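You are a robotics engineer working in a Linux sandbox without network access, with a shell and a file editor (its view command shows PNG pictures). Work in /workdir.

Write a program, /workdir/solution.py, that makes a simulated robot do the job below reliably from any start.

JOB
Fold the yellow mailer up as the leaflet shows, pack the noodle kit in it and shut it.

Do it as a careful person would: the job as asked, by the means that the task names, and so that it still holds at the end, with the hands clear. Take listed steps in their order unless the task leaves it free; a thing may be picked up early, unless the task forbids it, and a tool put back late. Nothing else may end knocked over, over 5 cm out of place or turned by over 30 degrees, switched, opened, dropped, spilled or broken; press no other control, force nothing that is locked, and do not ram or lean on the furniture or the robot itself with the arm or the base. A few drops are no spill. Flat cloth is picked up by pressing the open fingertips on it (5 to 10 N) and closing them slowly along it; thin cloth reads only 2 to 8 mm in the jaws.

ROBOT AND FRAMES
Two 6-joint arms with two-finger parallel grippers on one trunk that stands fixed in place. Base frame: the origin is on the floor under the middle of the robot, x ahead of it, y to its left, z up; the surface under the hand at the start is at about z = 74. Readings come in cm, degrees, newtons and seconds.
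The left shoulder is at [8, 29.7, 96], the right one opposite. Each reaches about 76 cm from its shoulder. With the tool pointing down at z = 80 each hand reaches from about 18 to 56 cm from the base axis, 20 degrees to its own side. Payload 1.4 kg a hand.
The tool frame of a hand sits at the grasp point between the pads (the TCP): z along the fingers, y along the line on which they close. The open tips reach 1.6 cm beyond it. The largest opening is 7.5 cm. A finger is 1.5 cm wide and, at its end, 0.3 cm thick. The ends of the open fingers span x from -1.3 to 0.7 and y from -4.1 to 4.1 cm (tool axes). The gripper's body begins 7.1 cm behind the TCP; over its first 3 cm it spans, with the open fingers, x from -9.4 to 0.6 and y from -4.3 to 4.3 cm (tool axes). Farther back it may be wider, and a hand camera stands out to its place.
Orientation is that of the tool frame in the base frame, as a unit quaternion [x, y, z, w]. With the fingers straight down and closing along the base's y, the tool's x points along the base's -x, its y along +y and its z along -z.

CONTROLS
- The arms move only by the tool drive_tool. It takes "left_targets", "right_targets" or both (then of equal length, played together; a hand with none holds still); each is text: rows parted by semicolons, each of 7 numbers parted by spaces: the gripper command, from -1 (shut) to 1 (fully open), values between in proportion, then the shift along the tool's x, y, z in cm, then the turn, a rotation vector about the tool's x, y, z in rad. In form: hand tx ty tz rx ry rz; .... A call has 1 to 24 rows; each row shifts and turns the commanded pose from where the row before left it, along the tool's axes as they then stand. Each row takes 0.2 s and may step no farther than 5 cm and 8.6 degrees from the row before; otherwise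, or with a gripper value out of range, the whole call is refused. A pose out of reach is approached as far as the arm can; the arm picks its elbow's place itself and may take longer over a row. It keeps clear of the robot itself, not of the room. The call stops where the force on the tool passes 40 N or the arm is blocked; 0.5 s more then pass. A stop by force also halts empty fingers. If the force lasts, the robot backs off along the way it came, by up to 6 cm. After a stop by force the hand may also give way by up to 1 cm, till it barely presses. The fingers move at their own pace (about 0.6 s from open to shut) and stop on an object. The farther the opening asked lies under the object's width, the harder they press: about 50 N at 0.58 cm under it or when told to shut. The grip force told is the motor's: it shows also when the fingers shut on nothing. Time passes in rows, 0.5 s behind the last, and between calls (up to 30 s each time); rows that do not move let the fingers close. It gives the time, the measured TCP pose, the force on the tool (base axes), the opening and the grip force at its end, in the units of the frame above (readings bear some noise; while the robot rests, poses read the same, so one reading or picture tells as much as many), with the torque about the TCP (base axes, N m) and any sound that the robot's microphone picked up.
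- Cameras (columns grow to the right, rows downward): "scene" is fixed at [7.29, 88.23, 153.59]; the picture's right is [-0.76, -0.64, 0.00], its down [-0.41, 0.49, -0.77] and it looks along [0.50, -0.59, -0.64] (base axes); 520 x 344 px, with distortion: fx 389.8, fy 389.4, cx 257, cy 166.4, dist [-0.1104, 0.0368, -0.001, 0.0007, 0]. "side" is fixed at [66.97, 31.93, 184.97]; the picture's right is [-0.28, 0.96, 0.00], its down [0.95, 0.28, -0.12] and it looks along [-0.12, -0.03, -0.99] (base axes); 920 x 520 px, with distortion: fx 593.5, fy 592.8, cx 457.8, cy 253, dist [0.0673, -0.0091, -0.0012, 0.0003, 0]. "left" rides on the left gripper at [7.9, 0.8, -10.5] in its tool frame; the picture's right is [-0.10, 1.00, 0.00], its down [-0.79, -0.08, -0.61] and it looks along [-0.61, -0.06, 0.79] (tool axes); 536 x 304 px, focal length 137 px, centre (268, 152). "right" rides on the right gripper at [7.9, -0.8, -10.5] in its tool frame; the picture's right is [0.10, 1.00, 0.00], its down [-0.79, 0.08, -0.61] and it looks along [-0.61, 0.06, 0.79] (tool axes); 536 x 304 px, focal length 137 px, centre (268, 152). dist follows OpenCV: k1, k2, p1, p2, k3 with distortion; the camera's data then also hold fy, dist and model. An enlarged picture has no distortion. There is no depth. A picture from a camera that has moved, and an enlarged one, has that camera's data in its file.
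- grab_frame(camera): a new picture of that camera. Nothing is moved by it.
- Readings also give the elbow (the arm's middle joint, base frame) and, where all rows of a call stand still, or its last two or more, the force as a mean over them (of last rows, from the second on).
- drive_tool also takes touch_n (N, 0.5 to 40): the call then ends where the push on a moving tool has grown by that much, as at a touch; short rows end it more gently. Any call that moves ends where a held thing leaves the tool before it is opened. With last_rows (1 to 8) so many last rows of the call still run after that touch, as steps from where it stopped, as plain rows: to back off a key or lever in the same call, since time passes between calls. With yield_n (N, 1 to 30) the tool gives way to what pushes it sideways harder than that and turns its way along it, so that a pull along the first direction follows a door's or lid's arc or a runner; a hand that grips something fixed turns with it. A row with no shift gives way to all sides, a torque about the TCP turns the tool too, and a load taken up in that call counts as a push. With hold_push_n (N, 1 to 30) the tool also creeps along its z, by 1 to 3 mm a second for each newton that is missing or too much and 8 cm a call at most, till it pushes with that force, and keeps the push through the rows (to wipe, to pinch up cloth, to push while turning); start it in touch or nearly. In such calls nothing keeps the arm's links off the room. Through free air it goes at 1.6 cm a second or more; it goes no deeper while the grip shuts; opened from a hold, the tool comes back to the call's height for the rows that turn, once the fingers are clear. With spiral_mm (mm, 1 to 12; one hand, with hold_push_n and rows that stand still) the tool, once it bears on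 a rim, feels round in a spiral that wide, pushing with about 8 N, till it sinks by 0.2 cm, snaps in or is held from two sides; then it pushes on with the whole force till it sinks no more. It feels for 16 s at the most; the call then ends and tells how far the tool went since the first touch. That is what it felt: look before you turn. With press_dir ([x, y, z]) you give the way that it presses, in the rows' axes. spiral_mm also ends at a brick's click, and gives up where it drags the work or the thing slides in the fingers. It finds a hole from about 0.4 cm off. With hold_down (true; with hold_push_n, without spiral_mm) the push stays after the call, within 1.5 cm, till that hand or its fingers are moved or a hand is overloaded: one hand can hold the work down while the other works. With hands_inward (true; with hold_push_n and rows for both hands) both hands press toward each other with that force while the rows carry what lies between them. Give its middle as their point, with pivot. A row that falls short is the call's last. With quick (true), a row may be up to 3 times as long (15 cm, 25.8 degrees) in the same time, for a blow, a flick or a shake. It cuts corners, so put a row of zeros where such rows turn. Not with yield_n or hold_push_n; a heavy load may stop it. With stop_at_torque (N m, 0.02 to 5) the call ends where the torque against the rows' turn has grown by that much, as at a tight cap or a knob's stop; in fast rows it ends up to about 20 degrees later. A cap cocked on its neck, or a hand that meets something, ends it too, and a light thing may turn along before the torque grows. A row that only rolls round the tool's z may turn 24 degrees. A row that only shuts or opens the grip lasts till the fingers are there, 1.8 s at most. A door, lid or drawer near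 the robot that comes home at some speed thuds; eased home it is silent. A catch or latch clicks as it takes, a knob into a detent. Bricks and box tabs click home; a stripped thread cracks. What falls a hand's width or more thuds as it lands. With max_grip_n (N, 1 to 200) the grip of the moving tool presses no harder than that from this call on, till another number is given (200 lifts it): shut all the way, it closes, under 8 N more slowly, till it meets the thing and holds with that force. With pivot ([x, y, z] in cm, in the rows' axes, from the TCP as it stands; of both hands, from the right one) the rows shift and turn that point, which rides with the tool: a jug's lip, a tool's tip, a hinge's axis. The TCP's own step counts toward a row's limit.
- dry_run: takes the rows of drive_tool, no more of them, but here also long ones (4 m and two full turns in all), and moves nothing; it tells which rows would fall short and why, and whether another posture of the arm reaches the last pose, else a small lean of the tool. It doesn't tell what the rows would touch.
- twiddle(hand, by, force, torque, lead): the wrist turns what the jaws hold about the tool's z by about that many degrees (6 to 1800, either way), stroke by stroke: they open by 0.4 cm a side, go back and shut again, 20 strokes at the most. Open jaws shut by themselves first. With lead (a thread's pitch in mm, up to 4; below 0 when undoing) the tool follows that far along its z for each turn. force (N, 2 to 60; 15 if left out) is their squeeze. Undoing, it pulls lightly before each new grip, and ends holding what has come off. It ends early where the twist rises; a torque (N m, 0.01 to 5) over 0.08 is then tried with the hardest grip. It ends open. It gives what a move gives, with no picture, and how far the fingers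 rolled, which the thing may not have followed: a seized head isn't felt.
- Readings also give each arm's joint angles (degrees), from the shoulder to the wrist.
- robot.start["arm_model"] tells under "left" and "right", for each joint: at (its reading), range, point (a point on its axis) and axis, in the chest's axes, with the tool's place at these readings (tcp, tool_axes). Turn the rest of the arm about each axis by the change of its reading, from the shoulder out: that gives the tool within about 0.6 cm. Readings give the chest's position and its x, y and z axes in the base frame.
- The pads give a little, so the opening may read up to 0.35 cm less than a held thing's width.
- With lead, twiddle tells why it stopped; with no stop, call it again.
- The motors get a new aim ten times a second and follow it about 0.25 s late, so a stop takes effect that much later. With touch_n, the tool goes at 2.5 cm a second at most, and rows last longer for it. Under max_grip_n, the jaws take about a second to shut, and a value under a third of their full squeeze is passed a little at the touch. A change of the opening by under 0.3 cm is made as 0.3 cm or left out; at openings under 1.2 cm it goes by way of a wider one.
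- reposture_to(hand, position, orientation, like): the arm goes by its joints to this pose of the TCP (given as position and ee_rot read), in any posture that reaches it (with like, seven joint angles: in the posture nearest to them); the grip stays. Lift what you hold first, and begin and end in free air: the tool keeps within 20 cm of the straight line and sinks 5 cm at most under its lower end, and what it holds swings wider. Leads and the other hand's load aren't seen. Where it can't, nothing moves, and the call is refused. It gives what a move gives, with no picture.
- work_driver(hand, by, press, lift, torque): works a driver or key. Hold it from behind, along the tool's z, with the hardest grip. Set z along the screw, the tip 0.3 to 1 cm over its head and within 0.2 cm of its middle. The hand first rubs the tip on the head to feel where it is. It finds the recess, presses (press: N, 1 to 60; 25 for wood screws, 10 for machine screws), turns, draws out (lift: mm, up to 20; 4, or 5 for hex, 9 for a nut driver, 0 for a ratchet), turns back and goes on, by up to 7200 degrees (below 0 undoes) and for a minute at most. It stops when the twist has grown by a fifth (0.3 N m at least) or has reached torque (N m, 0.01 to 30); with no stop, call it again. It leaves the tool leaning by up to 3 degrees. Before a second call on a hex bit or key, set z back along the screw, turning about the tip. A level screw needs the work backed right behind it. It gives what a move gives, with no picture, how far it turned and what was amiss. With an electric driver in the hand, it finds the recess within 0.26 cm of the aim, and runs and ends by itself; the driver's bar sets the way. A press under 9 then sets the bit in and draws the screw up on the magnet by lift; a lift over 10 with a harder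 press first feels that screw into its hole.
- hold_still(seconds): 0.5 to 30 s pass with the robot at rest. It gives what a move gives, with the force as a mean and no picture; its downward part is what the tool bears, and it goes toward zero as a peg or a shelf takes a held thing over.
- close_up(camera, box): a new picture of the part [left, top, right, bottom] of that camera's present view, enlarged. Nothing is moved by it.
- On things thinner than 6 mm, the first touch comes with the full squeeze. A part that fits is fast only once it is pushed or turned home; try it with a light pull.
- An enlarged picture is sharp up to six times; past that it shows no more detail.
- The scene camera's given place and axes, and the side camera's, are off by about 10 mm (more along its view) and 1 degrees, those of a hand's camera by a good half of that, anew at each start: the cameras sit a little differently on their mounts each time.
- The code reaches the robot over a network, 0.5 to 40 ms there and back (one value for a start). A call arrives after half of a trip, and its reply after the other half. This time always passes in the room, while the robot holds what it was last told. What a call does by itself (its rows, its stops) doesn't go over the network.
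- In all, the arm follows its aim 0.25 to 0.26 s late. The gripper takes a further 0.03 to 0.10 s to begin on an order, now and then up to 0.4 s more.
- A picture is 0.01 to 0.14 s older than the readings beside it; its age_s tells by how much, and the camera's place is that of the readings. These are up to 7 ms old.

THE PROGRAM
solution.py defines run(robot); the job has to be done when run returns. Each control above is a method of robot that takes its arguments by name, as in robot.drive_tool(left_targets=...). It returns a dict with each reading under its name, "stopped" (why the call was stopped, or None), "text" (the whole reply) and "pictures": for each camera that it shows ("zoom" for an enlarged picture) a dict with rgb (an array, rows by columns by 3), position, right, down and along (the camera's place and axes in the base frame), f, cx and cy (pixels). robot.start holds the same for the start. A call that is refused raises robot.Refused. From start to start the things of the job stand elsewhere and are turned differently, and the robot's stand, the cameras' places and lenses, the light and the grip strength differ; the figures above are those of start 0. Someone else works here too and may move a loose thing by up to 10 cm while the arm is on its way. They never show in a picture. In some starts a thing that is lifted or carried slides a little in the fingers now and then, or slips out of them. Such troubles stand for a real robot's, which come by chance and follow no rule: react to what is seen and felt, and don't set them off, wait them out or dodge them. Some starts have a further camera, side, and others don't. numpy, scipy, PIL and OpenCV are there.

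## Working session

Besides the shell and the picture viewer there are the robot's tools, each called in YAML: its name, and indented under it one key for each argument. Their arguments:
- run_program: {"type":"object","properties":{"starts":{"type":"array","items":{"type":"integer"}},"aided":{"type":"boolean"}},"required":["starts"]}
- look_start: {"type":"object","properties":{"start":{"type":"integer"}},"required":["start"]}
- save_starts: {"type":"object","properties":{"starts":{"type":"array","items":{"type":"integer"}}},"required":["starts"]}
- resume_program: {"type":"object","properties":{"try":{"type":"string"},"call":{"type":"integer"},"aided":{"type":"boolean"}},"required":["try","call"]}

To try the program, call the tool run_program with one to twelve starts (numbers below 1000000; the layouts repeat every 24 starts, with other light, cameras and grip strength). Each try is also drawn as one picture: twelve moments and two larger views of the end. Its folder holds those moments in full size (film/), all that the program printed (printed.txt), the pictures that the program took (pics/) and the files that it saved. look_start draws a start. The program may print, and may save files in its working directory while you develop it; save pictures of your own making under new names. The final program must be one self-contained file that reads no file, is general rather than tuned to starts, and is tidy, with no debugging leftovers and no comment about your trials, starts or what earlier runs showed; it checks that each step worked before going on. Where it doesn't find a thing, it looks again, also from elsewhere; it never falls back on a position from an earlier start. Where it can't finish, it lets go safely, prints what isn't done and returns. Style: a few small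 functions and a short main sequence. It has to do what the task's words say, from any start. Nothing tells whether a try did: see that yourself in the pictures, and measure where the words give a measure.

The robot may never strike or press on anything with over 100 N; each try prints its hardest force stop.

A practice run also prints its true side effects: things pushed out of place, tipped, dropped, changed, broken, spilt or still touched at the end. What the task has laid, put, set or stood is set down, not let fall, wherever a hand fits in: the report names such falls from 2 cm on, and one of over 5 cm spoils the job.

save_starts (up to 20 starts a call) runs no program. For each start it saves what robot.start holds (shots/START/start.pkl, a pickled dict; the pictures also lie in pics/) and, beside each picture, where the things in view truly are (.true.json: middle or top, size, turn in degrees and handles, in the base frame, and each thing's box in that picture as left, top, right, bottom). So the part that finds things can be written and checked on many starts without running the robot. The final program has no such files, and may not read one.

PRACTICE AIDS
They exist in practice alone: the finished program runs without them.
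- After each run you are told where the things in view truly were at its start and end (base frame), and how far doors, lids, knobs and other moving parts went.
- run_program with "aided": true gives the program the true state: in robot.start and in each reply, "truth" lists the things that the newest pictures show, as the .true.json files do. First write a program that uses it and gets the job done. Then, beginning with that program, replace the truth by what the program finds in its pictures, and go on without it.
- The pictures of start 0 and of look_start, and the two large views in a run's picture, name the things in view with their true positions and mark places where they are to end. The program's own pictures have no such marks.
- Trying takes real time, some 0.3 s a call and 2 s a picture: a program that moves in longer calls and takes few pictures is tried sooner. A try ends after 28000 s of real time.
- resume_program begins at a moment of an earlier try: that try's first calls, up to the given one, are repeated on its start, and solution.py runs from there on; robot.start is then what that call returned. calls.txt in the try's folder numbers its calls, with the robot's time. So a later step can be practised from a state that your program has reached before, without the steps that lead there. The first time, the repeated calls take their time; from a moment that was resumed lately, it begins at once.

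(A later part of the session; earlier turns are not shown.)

View /workdir/v/a.png

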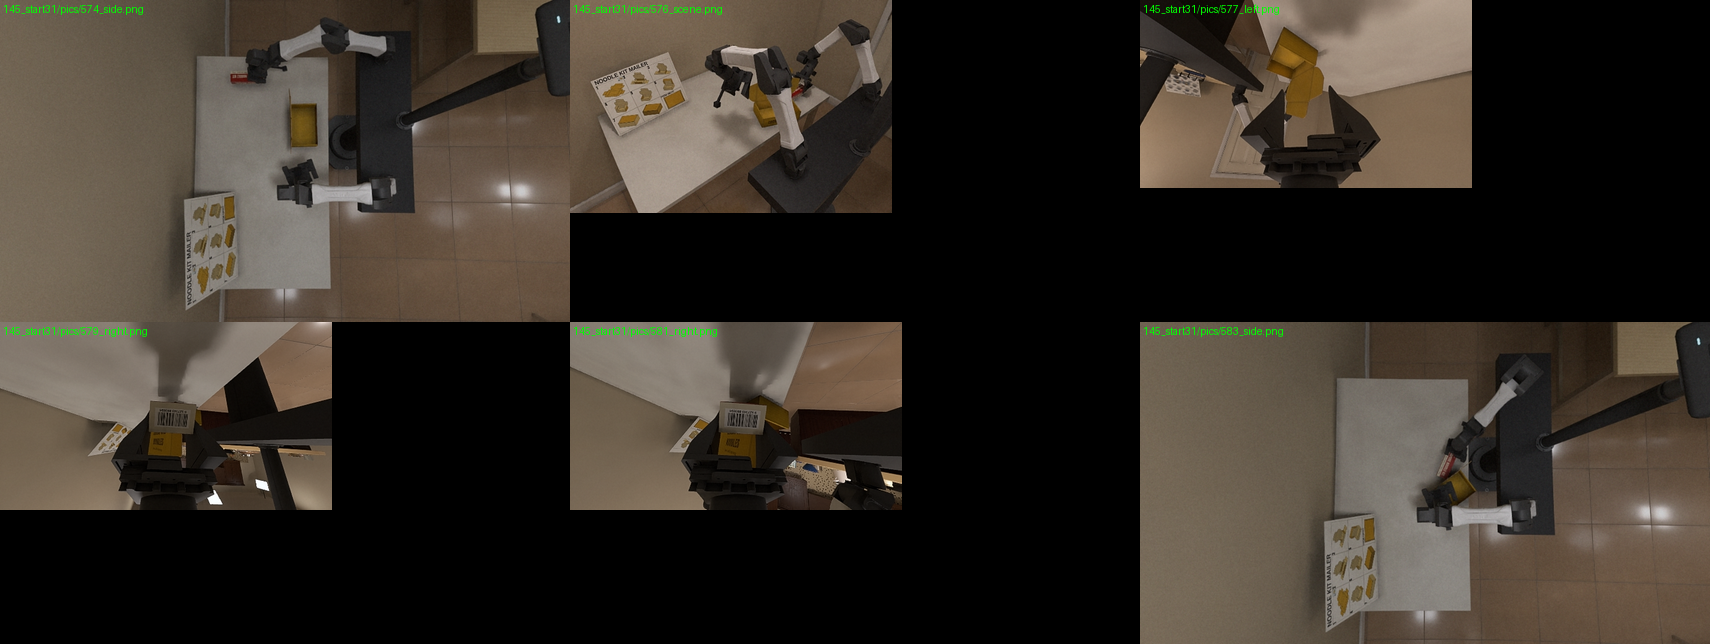

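```bash
cd /workdir && ls && wc -l src/*.py && cat src/steps.py
```

```text
__pycache__
exp.py
exp_chain.py
exp_keep.py
final.sh
log.txt
mk.sh
pics
runs
shots
solution.py
src
src_133
src_140
start0
t.py
tools
v
  114 src/dev.py
   20 src/frame.py
  163 src/looks.py
  310 src/motion.py
  608 src/steps.py
  394 src/steps_089.py
  225 src/vision.py
 1834 total


# ---- Holding and moving ----

FLAT_HOME, HOME, KIT_REST = Frame(41, 1, 2), Frame(42, 0, -90), Frame(67, -25, 185)


def let_go(arms, hands=HANDS):
    """Opens the jaws on whatever they hold and draws back the hands that are down."""
    for hand in hands:
        pose = arms.pose(hand)
        if np.linalg.norm(pose[0][:2] - HOME.place[:2]) < 22 or pose[0][2] < TABLE_Z + 10:
            with suppress(Trouble):
                arms.move(hand, [(*pose, min(WIDEST, arms.width(hand) + 2)), pose, lifted(backed(pose, 7), 3)], step=2)


@contextmanager
def drawing_back(arms, hand):
    """In trouble this hand goes first, while the other still holds the mailer."""
    try:
        yield
    except Trouble:
        let_go(arms, [hand])
        raise


@contextmanager
def holding_down(arms, hand, pose, force, height, aside=(0, 0, 0)):
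    """The shut fingertips press on a place meanwhile. They come down and leave a little aside of it."""
    arms.gap[hand] = 0
    arms.travel({hand: (pose[0] + aside + 2 * UP, pose[1])}, height)
    touch = arms.feel_down({hand: lifted(pose, 1)})[hand]
    note('touch', hand, round(touch[0][2] - pose[0][2], 2))  #dev
    arms.move(hand, [loaded(hand, touch, -force * UP)], step=1)
    with drawing_back(arms, other(hand)):
        yield
    arms.move(hand, [lifted(touch, .5), lifted(touch, 6), (touch[0] + aside + 10 * UP, touch[1])])


def shut_on_card(arms, hand, poses):
    arms.move(hand, [*poses, (*poses[-1], 0), poses[-1], poses[-1]], max_grip_n=25)
    if not .04 < arms.width(hand) < .5:
        raise Trouble('the jaws did not get the card')


def pinch(arms, hand, poses, depth, height, gap):
    """Comes down over an upright panel and shuts the jaws on it at the last of the poses."""
    arms.gap[hand] = gap
    arms.travel({hand: backed(poses[0], depth)}, height)
    shut_on_card(arms, hand, poses)


def release(arms, hand, pose):
    arms.move(hand, [pose, (*lifted(pose, .2), 3), lifted(pose, .2), lifted(pose, 8)], step=2)


@contextmanager
def holding_wall(mailer, hand, lean=0):
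    """Pinches the front wall, slides the mailer to where both hands reach all of it, and bears down meanwhile."""
    def grip(f):
        out = SIDE[hand] * f.x
        return f.at(5 * SIDE[hand], -6.6 + 3 * sin(lean), 3), tool_axes(out, 18 * out + lean * f.y)

    arms, start = mailer.arms, mailer.frame
    entry = grip(start)[0] - .6 * start.y, grip(start)[1]
    pinch(arms, hand, [entry, grip(start)], 6, OVER_LID if start.local(arms.aim(hand)[0])[1] > 0 else 12, 4.6)
    legs = 2 + int(abs(wrap(start.yaw - HOME.yaw)) / 15)
    arms.move(hand, [lifted(grip(start.toward(HOME, share)), .15) for share in np.linspace(0, 1, legs)], step=1.5)
    arms.move(hand, [loaded(hand, grip(HOME), -12 * UP)], step=1)
    mailer.frame = HOME
    with drawing_back(arms, other(hand)):
        yield mailer.look(hands=[other(hand)])
    release(arms, hand, grip(HOME))


def drag_blank(arms, start, goal):
    """Draws the flat blank over the table by a fingertip of each hand."""
    middle, way = start.toward(goal, .5), [start.toward(goal, share) for share in np.linspace(0, 1, 7)]

    def path(hand, height):
        spot = middle.local(middle.place + (0, -10 * SIDE[hand], height))
        return leaning(hand, lambda lean: [(f.at(*spot), tool_axes(turn(UP, f.yaw - middle.yaw) @ toward_shoulder(hand, middle.at(*spot)),
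                                                                   lean * toward_shoulder(hand, f.at(*spot)))) for f in way], 10)

    arms.gap.update(left=0, right=0)
    arms.travel({hand: lifted(path(hand, 0)[0], 2) for hand in HANDS}, 8)
    touch = arms.feel_down({hand: lifted(path(hand, 0)[0], 1) for hand in HANDS})
    note('touch', *[round(touch[h][0][2] - TABLE_Z, 2) for h in HANDS])  #dev
    paths = {hand: path(hand, touch[hand][0][2] - TABLE_Z) for hand in HANDS}
    arms.move_both({hand: [loaded(hand, pose, -7 * UP) for pose in paths[hand]] for hand in HANDS}, step=1.5)
    for _ in range(3):
        short = {hand: (paths[hand][-1][0] - arms.pose(hand)[0]) * (1, 1, 0) for hand in HANDS}
        arms.move_both({hand: [(arms.aim(hand)[0] + short[hand], arms.aim(hand)[1])] for hand in HANDS}, step=1)
    angles(arms, 'dragged', hands=HANDS)  #dev
    arms.move_both({hand: [arms.pose(hand), lifted(arms.pose(hand), 5)] for hand in HANDS}, step=1.5)


def place_blank(mailer):
    """Brings the blank before the robot with its lid to the left, on a track that keeps the lid clear of all else."""
    def track(yaw):
        return Frame(*FLAT_HOME.place[:2] + (np.interp(yaw, (30, 60), (0, 8)), .5 * max(0, -100 - yaw)), yaw)

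    for _ in range(12):
        f = mailer.look()
        yaw = wrap(f.yaw)
        off, askew = np.linalg.norm(track(yaw).place - f.place), yaw - FLAT_HOME.yaw
        if off < 2 and abs(askew) < 6:
            return
        goal = track(yaw if off > 8 else yaw - np.clip(askew + 3 * np.sign(askew), -45, 45))
        note('drag to', goal.place[:2], round(goal.yaw))  #dev
        drag_blank(mailer.arms, f, f.toward(goal, min(1, 20 / max(1, off))))
    raise Trouble('the blank would not slide into place')


# ---- Folding the tray ----

class Crease:
    """A crease on the table and the way that its panel swings."""

    def __init__(self, place, inward):
        self.place, self.inward = place, inward
        self.along = np.cross(UP, inward)
        self.along *= -np.sign(self.along[0])

    def at(self, radius, angle):
        return self.place + radius * (sin(angle) * UP - cos(angle) * self.inward)

    def angle(self, point):
        return np.degrees(np.arctan2((point - self.place)[2], (self.place - point) @ self.inward))

    def axes(self, lean, tilt=15):
        """A tool whose jaws close across the crease and that leans outward and a little toward the robot."""
        return tool_axes(self.along, -lean * self.inward) @ turn((0, 1, 0), -tilt)


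WALL, BASE, LID = 6.2, 13.2, 24.7
PRIES = cycle([(45, 3, 2.5), (60, 8, 2.8), (75, 5, 2.2)])


def pry(arms, hand, crease, width):
    """Takes the flat blank up about a crease: the fingertips push against its edge and carry it up.
    Where they lose the edge, they try with another twist, lean and push."""
    for twist, lean, push in islice(PRIES, 4):
        axes = tool_axes(crease.along * cos(twist) + crease.inward * sin(twist), 9 * crease.along + lean * crease.inward)
        arms.gap[hand] = 0
        arms.travel({hand: (crease.at(width + 1.8, 0) + 2 * UP, axes)}, 4)
        table = arms.feel_down({hand: (crease.at(width + 1.8, 0) + UP, axes)})[hand][0][2] - TABLE_Z
        edge = lambda angle, inside: (crease.at(width, angle) + inside * crease.inward + table * UP, axes)
        arms.move(hand, [edge(-1.2, -1.8), edge(-1.2, push)], step=.7)
        arms.move(hand, [edge(angle, push) for angle in (*np.arange(-.6, 3.1, .6), *range(5, 45, 3))])
        angles(arms, 'pried %d %d %.1f table %.2f' % (twist, lean, push, table), hands=[hand])  #dev
        kept = arms.lag(hand) @ crease.inward > .6
        if kept:
            arms.wait(5)
        arms.move(hand, [edge(40, -2), edge(25, -5)], step=2)
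        if kept:
            return
    raise Trouble('the edge of the blank could not be lifted')


def get_under(arms, hand, crease, width):
    """Puts the fingertips under a panel that has been pried up and stays a little raised."""
    outside, under = ((crease.at(radius, 0) + 1.2 * UP, crease.axes(63)) for radius in (width + 3, width - 1.5))
    arms.gap[hand] = 0
    arms.travel({hand: outside}, 5)
    arms.move(hand, [under], step=2)
    angles(arms, 'under', hands=[hand])  #dev


def sweep(arms, hand, crease, stations):
    """Pushes a panel up from below by stations of (radius, angle, lean)."""
    arms.push(hand, [(crease.at(radius, angle), crease.axes(lean)) for radius, angle, lean in stations], step=1.5)
    angles(arms, 'swept', hands=[hand])  #dev


def overfold(arms, hand, crease, lean):
    """Presses a wall far in and keeps it there till the crease has set."""
    for angle in range(136, 161, 2):
        arms.move(hand, [(crease.at(4.3, angle), crease.axes(lean))])
        if crease.angle(arms.pose(hand)[0]) > 141:
            break
    arms.wait(25)
    angles(arms, 'over %d tip %d' % (angle, crease.angle(arms.pose(hand)[0])), hands=[hand])  #dev
    arms.move(hand, [(crease.at(4.3, angle), crease.axes(min(55, 170 - angle))) for angle in range(130, 69, -20)]
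              + [(crease.at(14, 35), crease.axes(45))], step=1.5)


def bracing_base(mailer, height, aside):
    f = mailer.frame
    return holding_down(mailer.arms, 'left', (f.at(0, 1.5), tool_axes(-f.x, -42 * f.x - 9 * f.y)), 16, height, -aside * f.y)


def front_crease(f):
    return Crease(f.at(3.5, -6.6), f.y)


def raise_ends(mailer):
    """Bends the back and the front crease so far that both ends of the blank stay off the table."""
    place_blank(mailer)
    arms, f = mailer.arms, mailer.frame
    with holding_down(arms, 'left', (f.at(3, 9.7), tool_axes(-f.x, 42 * f.y)), 18, 10):
        pry(arms, 'right', Crease(f.at(3, 6.6), f.y), BASE + WALL)
        get_under(arms, 'right', front_crease(f), WALL - 1.5)
    with bracing_base(mailer, 10, 0):
        sweep(arms, 'right', front_crease(f), [(4.3, 30, 62), (4.3, 60, 60)])
        arms.move('right', [(front_crease(f).at(10, 20), front_crease(f).axes(60))])


def fold_back_wall(mailer):
    arms, f = mailer.arms, mailer.frame
    crease = Crease(f.at(0, 6.6), -f.y)
    with holding_down(arms, 'right', (f.at(0, -5), tool_axes(-f.x, -45 * f.y)), 18, 10):
        get_under(arms, 'left', crease, LID)
        sweep(arms, 'left', crease, [(22, 5, 64), (22, 15, 66), (22, 25, 68), (21, 38, 70), (18, 50, 72), (13, 65, 72), (11, 85, 68),
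                                     (8, 100, 62), (4.6, 105, 58), (4.3, 120, 50)])
        overfold(arms, 'left', crease, 25)


def fold_front_wall(mailer):
    arms, crease = mailer.arms, front_crease(mailer.frame)
    with bracing_base(mailer, OVER_LID, 4):
        get_under(arms, 'right', crease, WALL)
        sweep(arms, 'right', crease, [(4.3, 42, 62), (4.3, 85, 55), (4.3, 115, 42)])
        overfold(arms, 'right', crease, 36)


# An ear is swept by rows of (radius, angle, height, lean, roll); a back ear is pushed low, lest its wall tip forward.
EAR_SWEEP = {'front': [(11, -22, 3.6, 44, 76), (7.5, -35, 2.4, 44, 76), (5, -42, 2.4, 44, 76), (4.2, -20, 2.4, 44, 76),
                       (4.2, 10, 2.4, 44, 76), (4.2, 40, 2.4, 44, 76), (4.2, 70, 2.4, 44, 76)],
             'back': [(10, -24, 3.6, 58, 0), (7.5, -38, 1.6, 58, 0), (5.6, -45, 1.5, 58, 0), (5, -20, 1.5, 58, 0),
                      (4.8, 10, 1.6, 58, 0), (4.5, 40, 2.3, 55, 0), (4.3, 60, 2.6, 48, 20), (4.2, 80, 2.6, 44, 55)]}
EAR_OVERFOLD = [(4.2, 100, 2.4, 44, 74), (4.2, 120, 2.3, 40, 74), (4.2, 150, 1.9, 36, 74)]
EAR_RETREAT = [(4.2, 120, 2.1, 40, 74), (4.5, 100, 2.4, 44, 74), (5, 70, 2.4, 44, 74), (7, 40, 2.4, 44, 74), (11, 30, 4, 44, 74)]


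def fold_ear(arms, hand, f, wall):
    out, end = SIDE[hand] * f.x, 1 if wall == 'back' else -1

    def at(radius, angle, height, lean, roll):
        return (f.at(SIDE[hand] * (10.3 + radius * cos(angle)), end * (6.9 - radius * sin(angle)), height),
                tool_axes(-out * sin(roll) - f.y * cos(roll), lean * out - (5 + 2 * end + 12 * cos(roll)) * f.y))

    arms.gap[hand] = 0
    arms.travel({hand: at(*EAR_SWEEP[wall][0])}, 9)
    arms.push(hand, [at(*row) for row in EAR_SWEEP[wall] + EAR_OVERFOLD], step=1.5)
    arms.wait(10)
    angles(arms, 'ear', hands=[hand])  #dev
    arms.move(hand, [at(*row) for row in EAR_RETREAT], step=2)


def fold_ears(mailer, hand):
    with holding_wall(mailer, other(hand), -3) as f:
        for wall in ('front', 'back'):
            fold_ear(mailer.arms, hand, f, wall)


def wing_grip(f, hand, wing, forward=0.):
    """The jaws on a wing of the upright lid that is folded by so many degrees."""
    out = SIDE[hand] * f.x
    pose = f.at(13.3 * SIDE[hand], 6.6 - forward, 13.5), tool_axes(out, 46 * out)
    return swung(pose, f.at(9.76 * SIDE[hand], 6.6 - forward), -SIDE[hand] * UP, wing)


def stand_lid(mailer, hand):
    """Takes the lid by a wing, stands the back wall upright on its ears and bends the wing back out of the side's way."""
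    arms, f = mailer.arms, mailer.frame
    behind = 14.5 * cos(mailer.folds['back'])
    pinch(arms, hand, [wing_grip(f, hand, 0, -behind), wing_grip(f, hand, 0)], 5, 17, WIDEST)
    angles(arms, 'wing held', hands=[hand])  #dev
    arms.move(hand, [wing_grip(f, hand, wing, .3) for wing in (0, -9, -18, -18, -18, -18)])
    angles(arms, 'wing back', hands=[hand])  #dev
    loose = wing_grip(f, hand, -5)
    arms.move(hand, [loose, (*loose, 4), backed(loose, 6)])
    angles(arms, 'stood', hands=[hand])  #dev


# The inner wall is rolled over by rows of (its angle from upright, the upper fingertip's radius, lean).
ROLL = [(20, 2.6, 60), (40, 2.8, 58), (60, 3.1, 55), (90, 3.5, 48), (120, 3.9, 36), (142, 4.1, 16), (158, 4.2, -9)]


def roll_over(arms, hand, root):
    """The upper fingertip rolls the inner wall over while the lower one backs the outer wall. Gives the pose of the jaws, shut on both."""
    def fork(angle, radius, lean):
        inside = .4 * sin(angle / 2) + radius * sin(angle)
        gap = (inside + np.interp(angle, (20, 90), (.9, 0)) + 4 * max(0, -sin(lean))) / cos(lean)
        upper = root.place + inside * root.inward + (6.4 + radius * cos(angle)) * UP
        return upper - gap / 2 * (sin(lean) * UP + cos(lean) * root.inward), root.axes(lean), gap

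    for row in ROLL:
        arms.push(hand, [fork(*row)], step=1, max_grip_n=30)
        if VERBOSE: angles(arms, str(row), hands=[hand], cam=hand)  #dev
    for _ in range(3):
        arms.move(hand, [(*fork(180, 3.9, lean)[:2], 0) for lean in (-9, -9, -9, -6, -3, 0, 2, 2)], step=1)
        angles(arms, 'shut', hands=[hand], cam=hand)  #dev
        if .45 < arms.width(hand) < .75:
            return arms.pose(hand)
    raise Trouble('an inner wall would not roll over')


# The inner wall is stroked down by rows of (depth, rocking angle, grip).
STROKES = [(.3, 0, 7), (.6, 0, 7), (.8, 0, 7), (1, -2.5, 7), (1.1, 2.5, 7), (1.2, -4, 7), (1.3, 4, 7),
           (1.5, 0, 12), (1.7, -2.5, 12), (1.8, 2.5, 12), (2, 0, 17), (2.1, -2.5, 17), (2.2, 2.5, 17)]


def seat_tabs(arms, hand, pose, clicked):
    """Eases the grip on both walls of a side and strokes the inner one down, rocking a little, till its tabs click home."""
    for grip in (12, 7):
        arms.move(hand, [pose] * 5, max_grip_n=grip)
    for depth, rock, grip in STROKES:
        if clicked():
            break
        arms.move(hand, [swung(lifted(pose, -depth), pose[0], pose[1][:, 0], rock)] * 2, max_grip_n=grip)
        angles(arms, 'down %.1f' % depth, hands=[hand], cam=hand)  #dev
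    release(arms, hand, arms.pose(hand))


def side_crease(f, hand):
    return Crease(f.at(10.6 * SIDE[hand], -2), -SIDE[hand] * f.x)


def raise_side(mailer, hand):
    """One hand tips the mailer up by its front wall, so that the other gets under a side and swings it up."""
    arms, holder = mailer.arms, other(hand)
    with holding_wall(mailer, holder) as f:
        root, bearing = side_crease(f, hand), arms.aim(holder)
        arms.move(holder, [lifted(arms.pose(holder), 4)], step=1.5)
        get_under(arms, hand, root, 12.6)
        arms.move(holder, [bearing], step=1.5)
        sweep(arms, hand, root, [(11.3, 20, 66), (11, 40, 68), (10, 60, 68), (8, 75, 65), (5, 80, 62)])
        arms.move(hand, [(root.at(15, 30), root.axes(62))])


def roll_side(mailer, hand):
    """Swings a side up and rolls its inner wall over the ears into the slots."""
    arms, clicks = mailer.arms, mailer.arms.clicks
    with holding_wall(mailer, other(hand)) as f:
        stand_lid(mailer, hand)
        root = side_crease(f, hand)
        arms.gap[hand] = 0
        arms.travel({hand: (root.at(15, 10), root.axes(63))}, 13)
        sweep(arms, hand, root, [(9.5, 15, 63), (9.5, 38, 68), (5, 38, 66), (5, 60, 65), (5.2, 80, 62)])
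        seat_tabs(arms, hand, roll_over(arms, hand, root), lambda: arms.clicks > clicks)


# ---- The kit ----

def kit_grip(kit, tilt):
    """The jaws close across the kit; the tool leans toward the kit's own x."""
    return kit.at(0, 0, 1.3), tool_axes(kit.x, tilt * kit.x)


def plan_kit_grip(kit, goal):
    """The kit, named from its better end, and the tool's tilt with which the right hand takes it to a goal; or None."""
    ends = sorted((Frame(*kit.place[:2], kit.yaw + half) for half in (0, 180)), key=lambda end: -end.x @ goal.x)
    for end, tilt in product(ends, (25, 35, 40)):
        way = [kit_grip(end.toward(goal, share), tilt) for share in np.linspace(0, 1, 5)]
        if min(slack('right', pose) for pose in way + [lifted(way[0], 7), lifted(way[-1], 7)]) > 6:
            return end, tilt
    return None


def draw_kit(arms, kit):
    """Draws a kit that is out of the jaws' reach nearer, by a fingertip on the far side of its nearer end."""
    toward = toward_shoulder('right', kit.place)
    spot = kit.at(4.5 * np.sign(kit.x @ toward), -1.8 * kit.y @ toward, KIT_HEIGHT)
    pose = leaning('right', lambda lean: [(spot + height * UP, tool_axes(np.cross(UP, toward), lean * toward)) for height in (0, 3)], 40)[0]
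    arms.gap['right'] = 0
    arms.travel({'right': lifted(pose, 2)}, 8)
    tip, axes = arms.feel_down({'right': lifted(pose, 1)})['right']
    arms.move('right', [loaded('right', (tip + way * toward, axes), -7 * UP) for way in np.arange(0, 10.1, .5)])
    angles(arms, 'drawn', hands=['right'])  #dev
    arms.move('right', [arms.pose('right'), lifted(arms.pose('right'), 8)])


def holds_kit(arms):
    return KIT_HEIGHT - .5 < arms.width('right') < KIT_WIDTH + .6


def grip_kit(arms, spot, goal):
    """Finds the kit and takes it in the right hand. Gives its frame and the tool's tilt."""
    for _ in range(5):
        kit = find_kit(arms, spot)
        spot, plan = kit.place, plan_kit_grip(kit, goal)
        if plan is None:
            draw_kit(arms, kit)
            spot = spot + 10 * toward_shoulder('right', spot)
            continue
        grip = kit_grip(*plan)
        arms.gap['right'] = WIDEST
        arms.travel({'right': lifted(grip, 6)}, 10)
        arms.move('right', [grip, grip, (*grip, 0), grip, grip], step=2, max_grip_n=12)
        angles(arms, 'kit gripped', hands=['right'])  #dev
        if holds_kit(arms):
            return plan
        arms.move('right', [(*grip, WIDEST), grip, lifted(grip, 8)])
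    raise Trouble('the noodle kit could not be gripped')


def carry_kit(arms, kit, tilt, goal, height):
    arms.move('right', [lifted(kit_grip(kit.toward(goal, share), tilt), height) for share in np.linspace(0, 1, 5)], step=2)
    if not holds_kit(arms):
        raise Trouble('the noodle kit slipped out')


def set_kit_aside(arms):
    """Clears the table for the blank. The kit is carried just above the table."""
    kit, tilt = grip_kit(arms, vec(50, -15, TABLE_Z), KIT_REST)
    carry_kit(arms, kit, tilt, KIT_REST, .9)
    rest = kit_grip(KIT_REST, tilt)
    arms.move('right', [rest, rest, (*rest, WIDEST), rest, lifted(rest, 7)], step=2)


def kit_is_aside(arms):
    return np.linalg.norm(find_kit(arms, KIT_REST.place).place - KIT_REST.place) < 5


def seen_hold(arms, hold):
    """The tool's pose in the frame of the held kit, which may have slid in the jaws."""
    guess = combined(arms.pose('right'), relative((np.zeros(3), np.eye(3)), hold))
    kit = match_kit([take_view(arms, 'right')], guess, (1, 0, 1, 8, 0))
    if not holds_kit(arms):
        raise Trouble('the noodle kit slipped out')
    return relative(arms.pose('right'), kit or guess)


def pack_kit(mailer):
    def in_tray(f, height):
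        return combined((f.at(-.4, -.3, height), turn(f.x, 8) @ f.axes), hold)

    arms, f = mailer.arms, mailer.frame
    beside = Frame(*f.at(23, -1)[:2], f.yaw)
    kit, tilt = grip_kit(arms, KIT_REST.place, beside)
    carry_kit(arms, kit, tilt, beside, .9 if np.linalg.norm(kit.place - f.place) > 20 else 8)
    f = mailer.look(hands=['left'])
    arms.move('right', [lifted(kit_grip(beside, tilt), 8)], step=2)
    hold = seen_hold(arms, relative(kit_grip(kit, tilt), (kit.place, kit.axes)))
    arms.move('right', [in_tray(f, 8.3)], step=2)
    hold = seen_hold(arms, hold)
    arms.move('right', [in_tray(f, 8.3), in_tray(f, 1.5)], step=2)
    angles(arms, 'kit over', hands=['right']);true_kit(arms)  #dev
    arms.move('right', [in_tray(f, .3), (*in_tray(f, .4), WIDEST), in_tray(f, .4), in_tray(f, 11)], step=1.5)
    angles(arms, 'kit in', hands=['right']);true_kit(arms)  #dev


def kit_is_packed(mailer):
    arms, f = mailer.arms, mailer.look()
    arms.travel({'right': (f.at(0, -1.5, 13), tool_axes(f.x, 4 * f.x - 10 * f.y))}, OVER_LID)
    kit = match_kit([take_view(arms, 'right')], (f.at(0, -.5), f.axes), (1, 1.5, 1, 8, 6))
    stand_by(arms)
    return kit is not None and (np.abs(f.local(kit[0])) < (2.5, 4.5, 1.6)).all()


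# ---- The lid ----

def crease_wings(mailer):
    """Both hands pinch a wing and twist it forward."""
    def grip(hand, wing):
        return wing_grip(f, hand, wing)

    arms, f = mailer.arms, mailer.frame
    arms.gap.update(left=6, right=6)
    arms.travel({hand: lifted(backed(grip(hand, 0), 3), 3) for hand in HANDS}, 19)
    arms.move_both({hand: [grip(hand, 0), (*grip(hand, 0), 0), grip(hand, 0)] for hand in HANDS}, max_grip_n=25)
    angles(arms, 'wings pinched', hands=HANDS)  #dev
    arms.move_both({hand: [lifted(grip(hand, wing), -.3) for wing in range(10, 101, 10)] for hand in HANDS})
    arms.wait(3)
    angles(arms, 'wings in', hands=HANDS)  #dev
    arms.move_both({hand: [grip(hand, 85), grip(hand, 70), grip(hand, 55), (*grip(hand, 55), 4), backed(grip(hand, 55), 6)] for hand in HANDS})


def press_wing(mailer, hand):
    """Folds a wing nearly flat against the lid, so that it springs back to about a right angle."""
    def jaws(x, behind, gap):
        return f.at(x * SIDE[hand], 6.6 + behind - gap / 2, 13.4), tool_axes(SIDE[hand] * f.x, 52 * SIDE[hand] * f.x), gap

    arms = mailer.arms
    with holding_wall(mailer, other(hand)) as f:
        arms.gap[hand] = 5
        arms.travel({hand: jaws(17.5, 1.5, 5)}, 16)
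        arms.move(hand, [jaws(*row) for row in [(13.5, 1.5, 5), (11.5, 1.2, 5), (10, .8, 4.7), (8.5, .5, 4), (6.5, .3, 3.2), (6.5, .1, 2)]], step=1)
        arms.wait(8)
        angles(arms, 'pressed', hands=[hand], cam=hand)  #dev
        arms.move(hand, [jaws(6.5, .8, 4), jaws(16.5, .8, 4)], step=2)


def crease_tuck(mailer):
    def grip(tuck, lid, sink=0.):
        pose = swung((f.at(1, 6.6, 20.9), tool_axes(f.x, 28 * f.x)), f.at(0, 6.6, 19.25), f.x, tuck)
        tip, axes = swung(lifted(pose, -sink), f.at(0, 6.6, 6.3), f.x, lid)
        return tip + trailing, axes

    arms, f, trailing = mailer.arms, mailer.frame, 0
    arms.gap['right'] = 6
    arms.travel({'right': backed(grip(15, 0), 5.5)}, OVER_LID)
    arms.move('right', [backed(grip(15, 0), 1)])
    trailing = arms.lag('right')
    shut_on_card(arms, 'right', [grip(15, 0)])
    angles(arms, 'tuck pinched', hands=['right'])  #dev
    arms.move('right', [grip(tuck, -tuck / 4.4, 1.2) for tuck in range(30, 111, 10)])
    arms.wait(10)
    angles(arms, 'tuck over', hands=['right'])  #dev
    arms.move('right', [grip(80, -5, .7), grip(60, 15, .7), grip(60, 5), (*grip(60, 5), 4), backed(grip(60, 5), 6)])


def shut_lid(mailer):
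    """Takes the lid's front crease between the fingertips, leads the tuck flap in behind the front wall,
    then presses the lid home with the rear fingertip."""
    def way(angle):
        return cos(angle) * UP - sin(angle) * f.y

    def astride(lid, tuck, spare=0.):
        lean = max(0, lid - 30)
        front = hinge + 12.95 * way(lid) + 3.5 * way(lid + tuck)
        gap = 3.5 * sin(tuck) / cos(lid - lean) + spare
        return front + gap / 2 * way(lean - 90), turn(f.x, lean) @ tool_axes(f.x, 35 * f.x), gap

    def on_lid(lid, lean=0, gap=WIDEST):
        return hinge + 9.2 * way(lid) - gap / 2 * way(lean - 90), turn(f.x, lean) @ tool_axes(f.x, 35 * f.x), gap

    arms, f = mailer.arms, mailer.frame
    hinge, lid, tuck = f.at(1.5, 6.6, 6.8), mailer.folds.get('lid', 0), mailer.folds['tuck']
    first = astride(lid, tuck, 1.5)
    arms.gap['right'] = first[2]
    arms.travel({'right': backed(first, 2)}, OVER_LID)
    rows = [(lid, tuck, 1.5), (min(lid, 55), max(tuck, 100), .7), (np.clip(lid, 15, 55), 112)]
    for row in rows + [(angle, 120) for angle in (30, 45, 55, 62, 69) if angle >= min(lid, 55)] + [(75, 115)]:
        arms.follow('right', [astride(*row)], step=1, max_grip_n=15)
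        angles(arms, str(np.round(row)), hands=['right'], cam='scene')  #dev
    arms.follow('right', [on_lid(76, 25, 4.8), on_lid(78)], step=1)
    angles(arms, 'opened', hands=['right'], cam='scene')  #dev
    trailing = arms.lag('right')
    for lid in range(82, 101, 2):
        tip, axes, _ = on_lid(lid)
        arms.move('right', [(tip + trailing, axes)], step=1)
        angles(arms, 'press %d' % lid, hands=['right'], cam='scene')  #dev
        if lid > 86 and arms.force('right')[2] > 10:
            break
    arms.wait(20)
    arms.move('right', [lifted(arms.aim('right'), 8)], step=1.5)


# ---- The job ----

def attempt(arms, what, step, done, tries=5):
    """Does a step until it is seen to have worked."""
    for _ in range(tries):
        try:
            step()
        except Trouble as trouble:
            note('  trouble in', what, trouble)  #dev
            let_go(arms)
        if done():
            return
    raise Trouble(what)


def fold(mailer, step, wanted, others=()):
    """Works on creases until each stands at its wanted angle at least. Others give meanwhile and come to about their angle."""
    def done():
        mailer.look({**{name: least + 12 for name, least in wanted.items()}, **dict(others)})
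        return all(mailer.folds[name] > least for name, least in wanted.items())

    attempt(mailer.arms, 'not folded: ' + ', '.join(wanted), step, done)


def lock_side(mailer, hand):
    def done():
        mailer.look({f'{hand} side': 90, f'{hand} rim': 88, f'{hand} liner': 92, 'back': 88})
        return mailer.arms.clicks > clicks

    clicks = mailer.arms.clicks
    attempt(mailer.arms, f'the {hand} side is not locked', partial(roll_side, mailer, hand), done)


def fold_tray(mailer):
    fold(mailer, partial(raise_ends, mailer), {'back': 4, 'front': 12})
    fold(mailer, partial(fold_back_wall, mailer), {'back': 72}, {'lid': 0, 'left back ear': -10, 'right back ear': -10})
    fold(mailer, partial(fold_front_wall, mailer), {'front': 68})
    for hand in HANDS[::-1]:
        fold(mailer, partial(fold_ears, mailer, hand), {f'{hand} front ear': 72, f'{hand} back ear': 72}, {'back': 80})
    for hand in HANDS:
        fold(mailer, partial(raise_side, mailer, hand), {f'{hand} side': 22}, {'back': 80})
    for hand in HANDS:
        lock_side(mailer, hand)


def fold_lid(mailer):
    fold(mailer, partial(crease_wings, mailer), {'left wing': 38, 'right wing': 38})
    for hand in HANDS[::-1]:
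        fold(mailer, partial(press_wing, mailer, hand), {f'{hand} wing': 77})
    fold(mailer, partial(crease_tuck, mailer), {'tuck': 45})
    fold(mailer, partial(shut_lid, mailer), {'lid': 80, 'tuck': 78})


def run(robot):
    arms = Arms(robot)
    try:
        mailer = Mailer(arms, calibrate(arms))
        mailer = resumed(mailer)  #dev
        attempt(arms, 'the noodle kit is in the way', partial(set_kit_aside, arms), partial(kit_is_aside, arms))
        fold_tray(mailer)
        attempt(arms, 'the noodle kit is not packed', partial(pack_kit, mailer), partial(kit_is_packed, mailer))
        fold_lid(mailer)
        print('The noodle kit is packed and the mailer is shut.')
    except Trouble as trouble:
        note('TROUBLE', trouble)  #dev
        let_go(arms)
        print(f'The job is not finished; {trouble}.')
```

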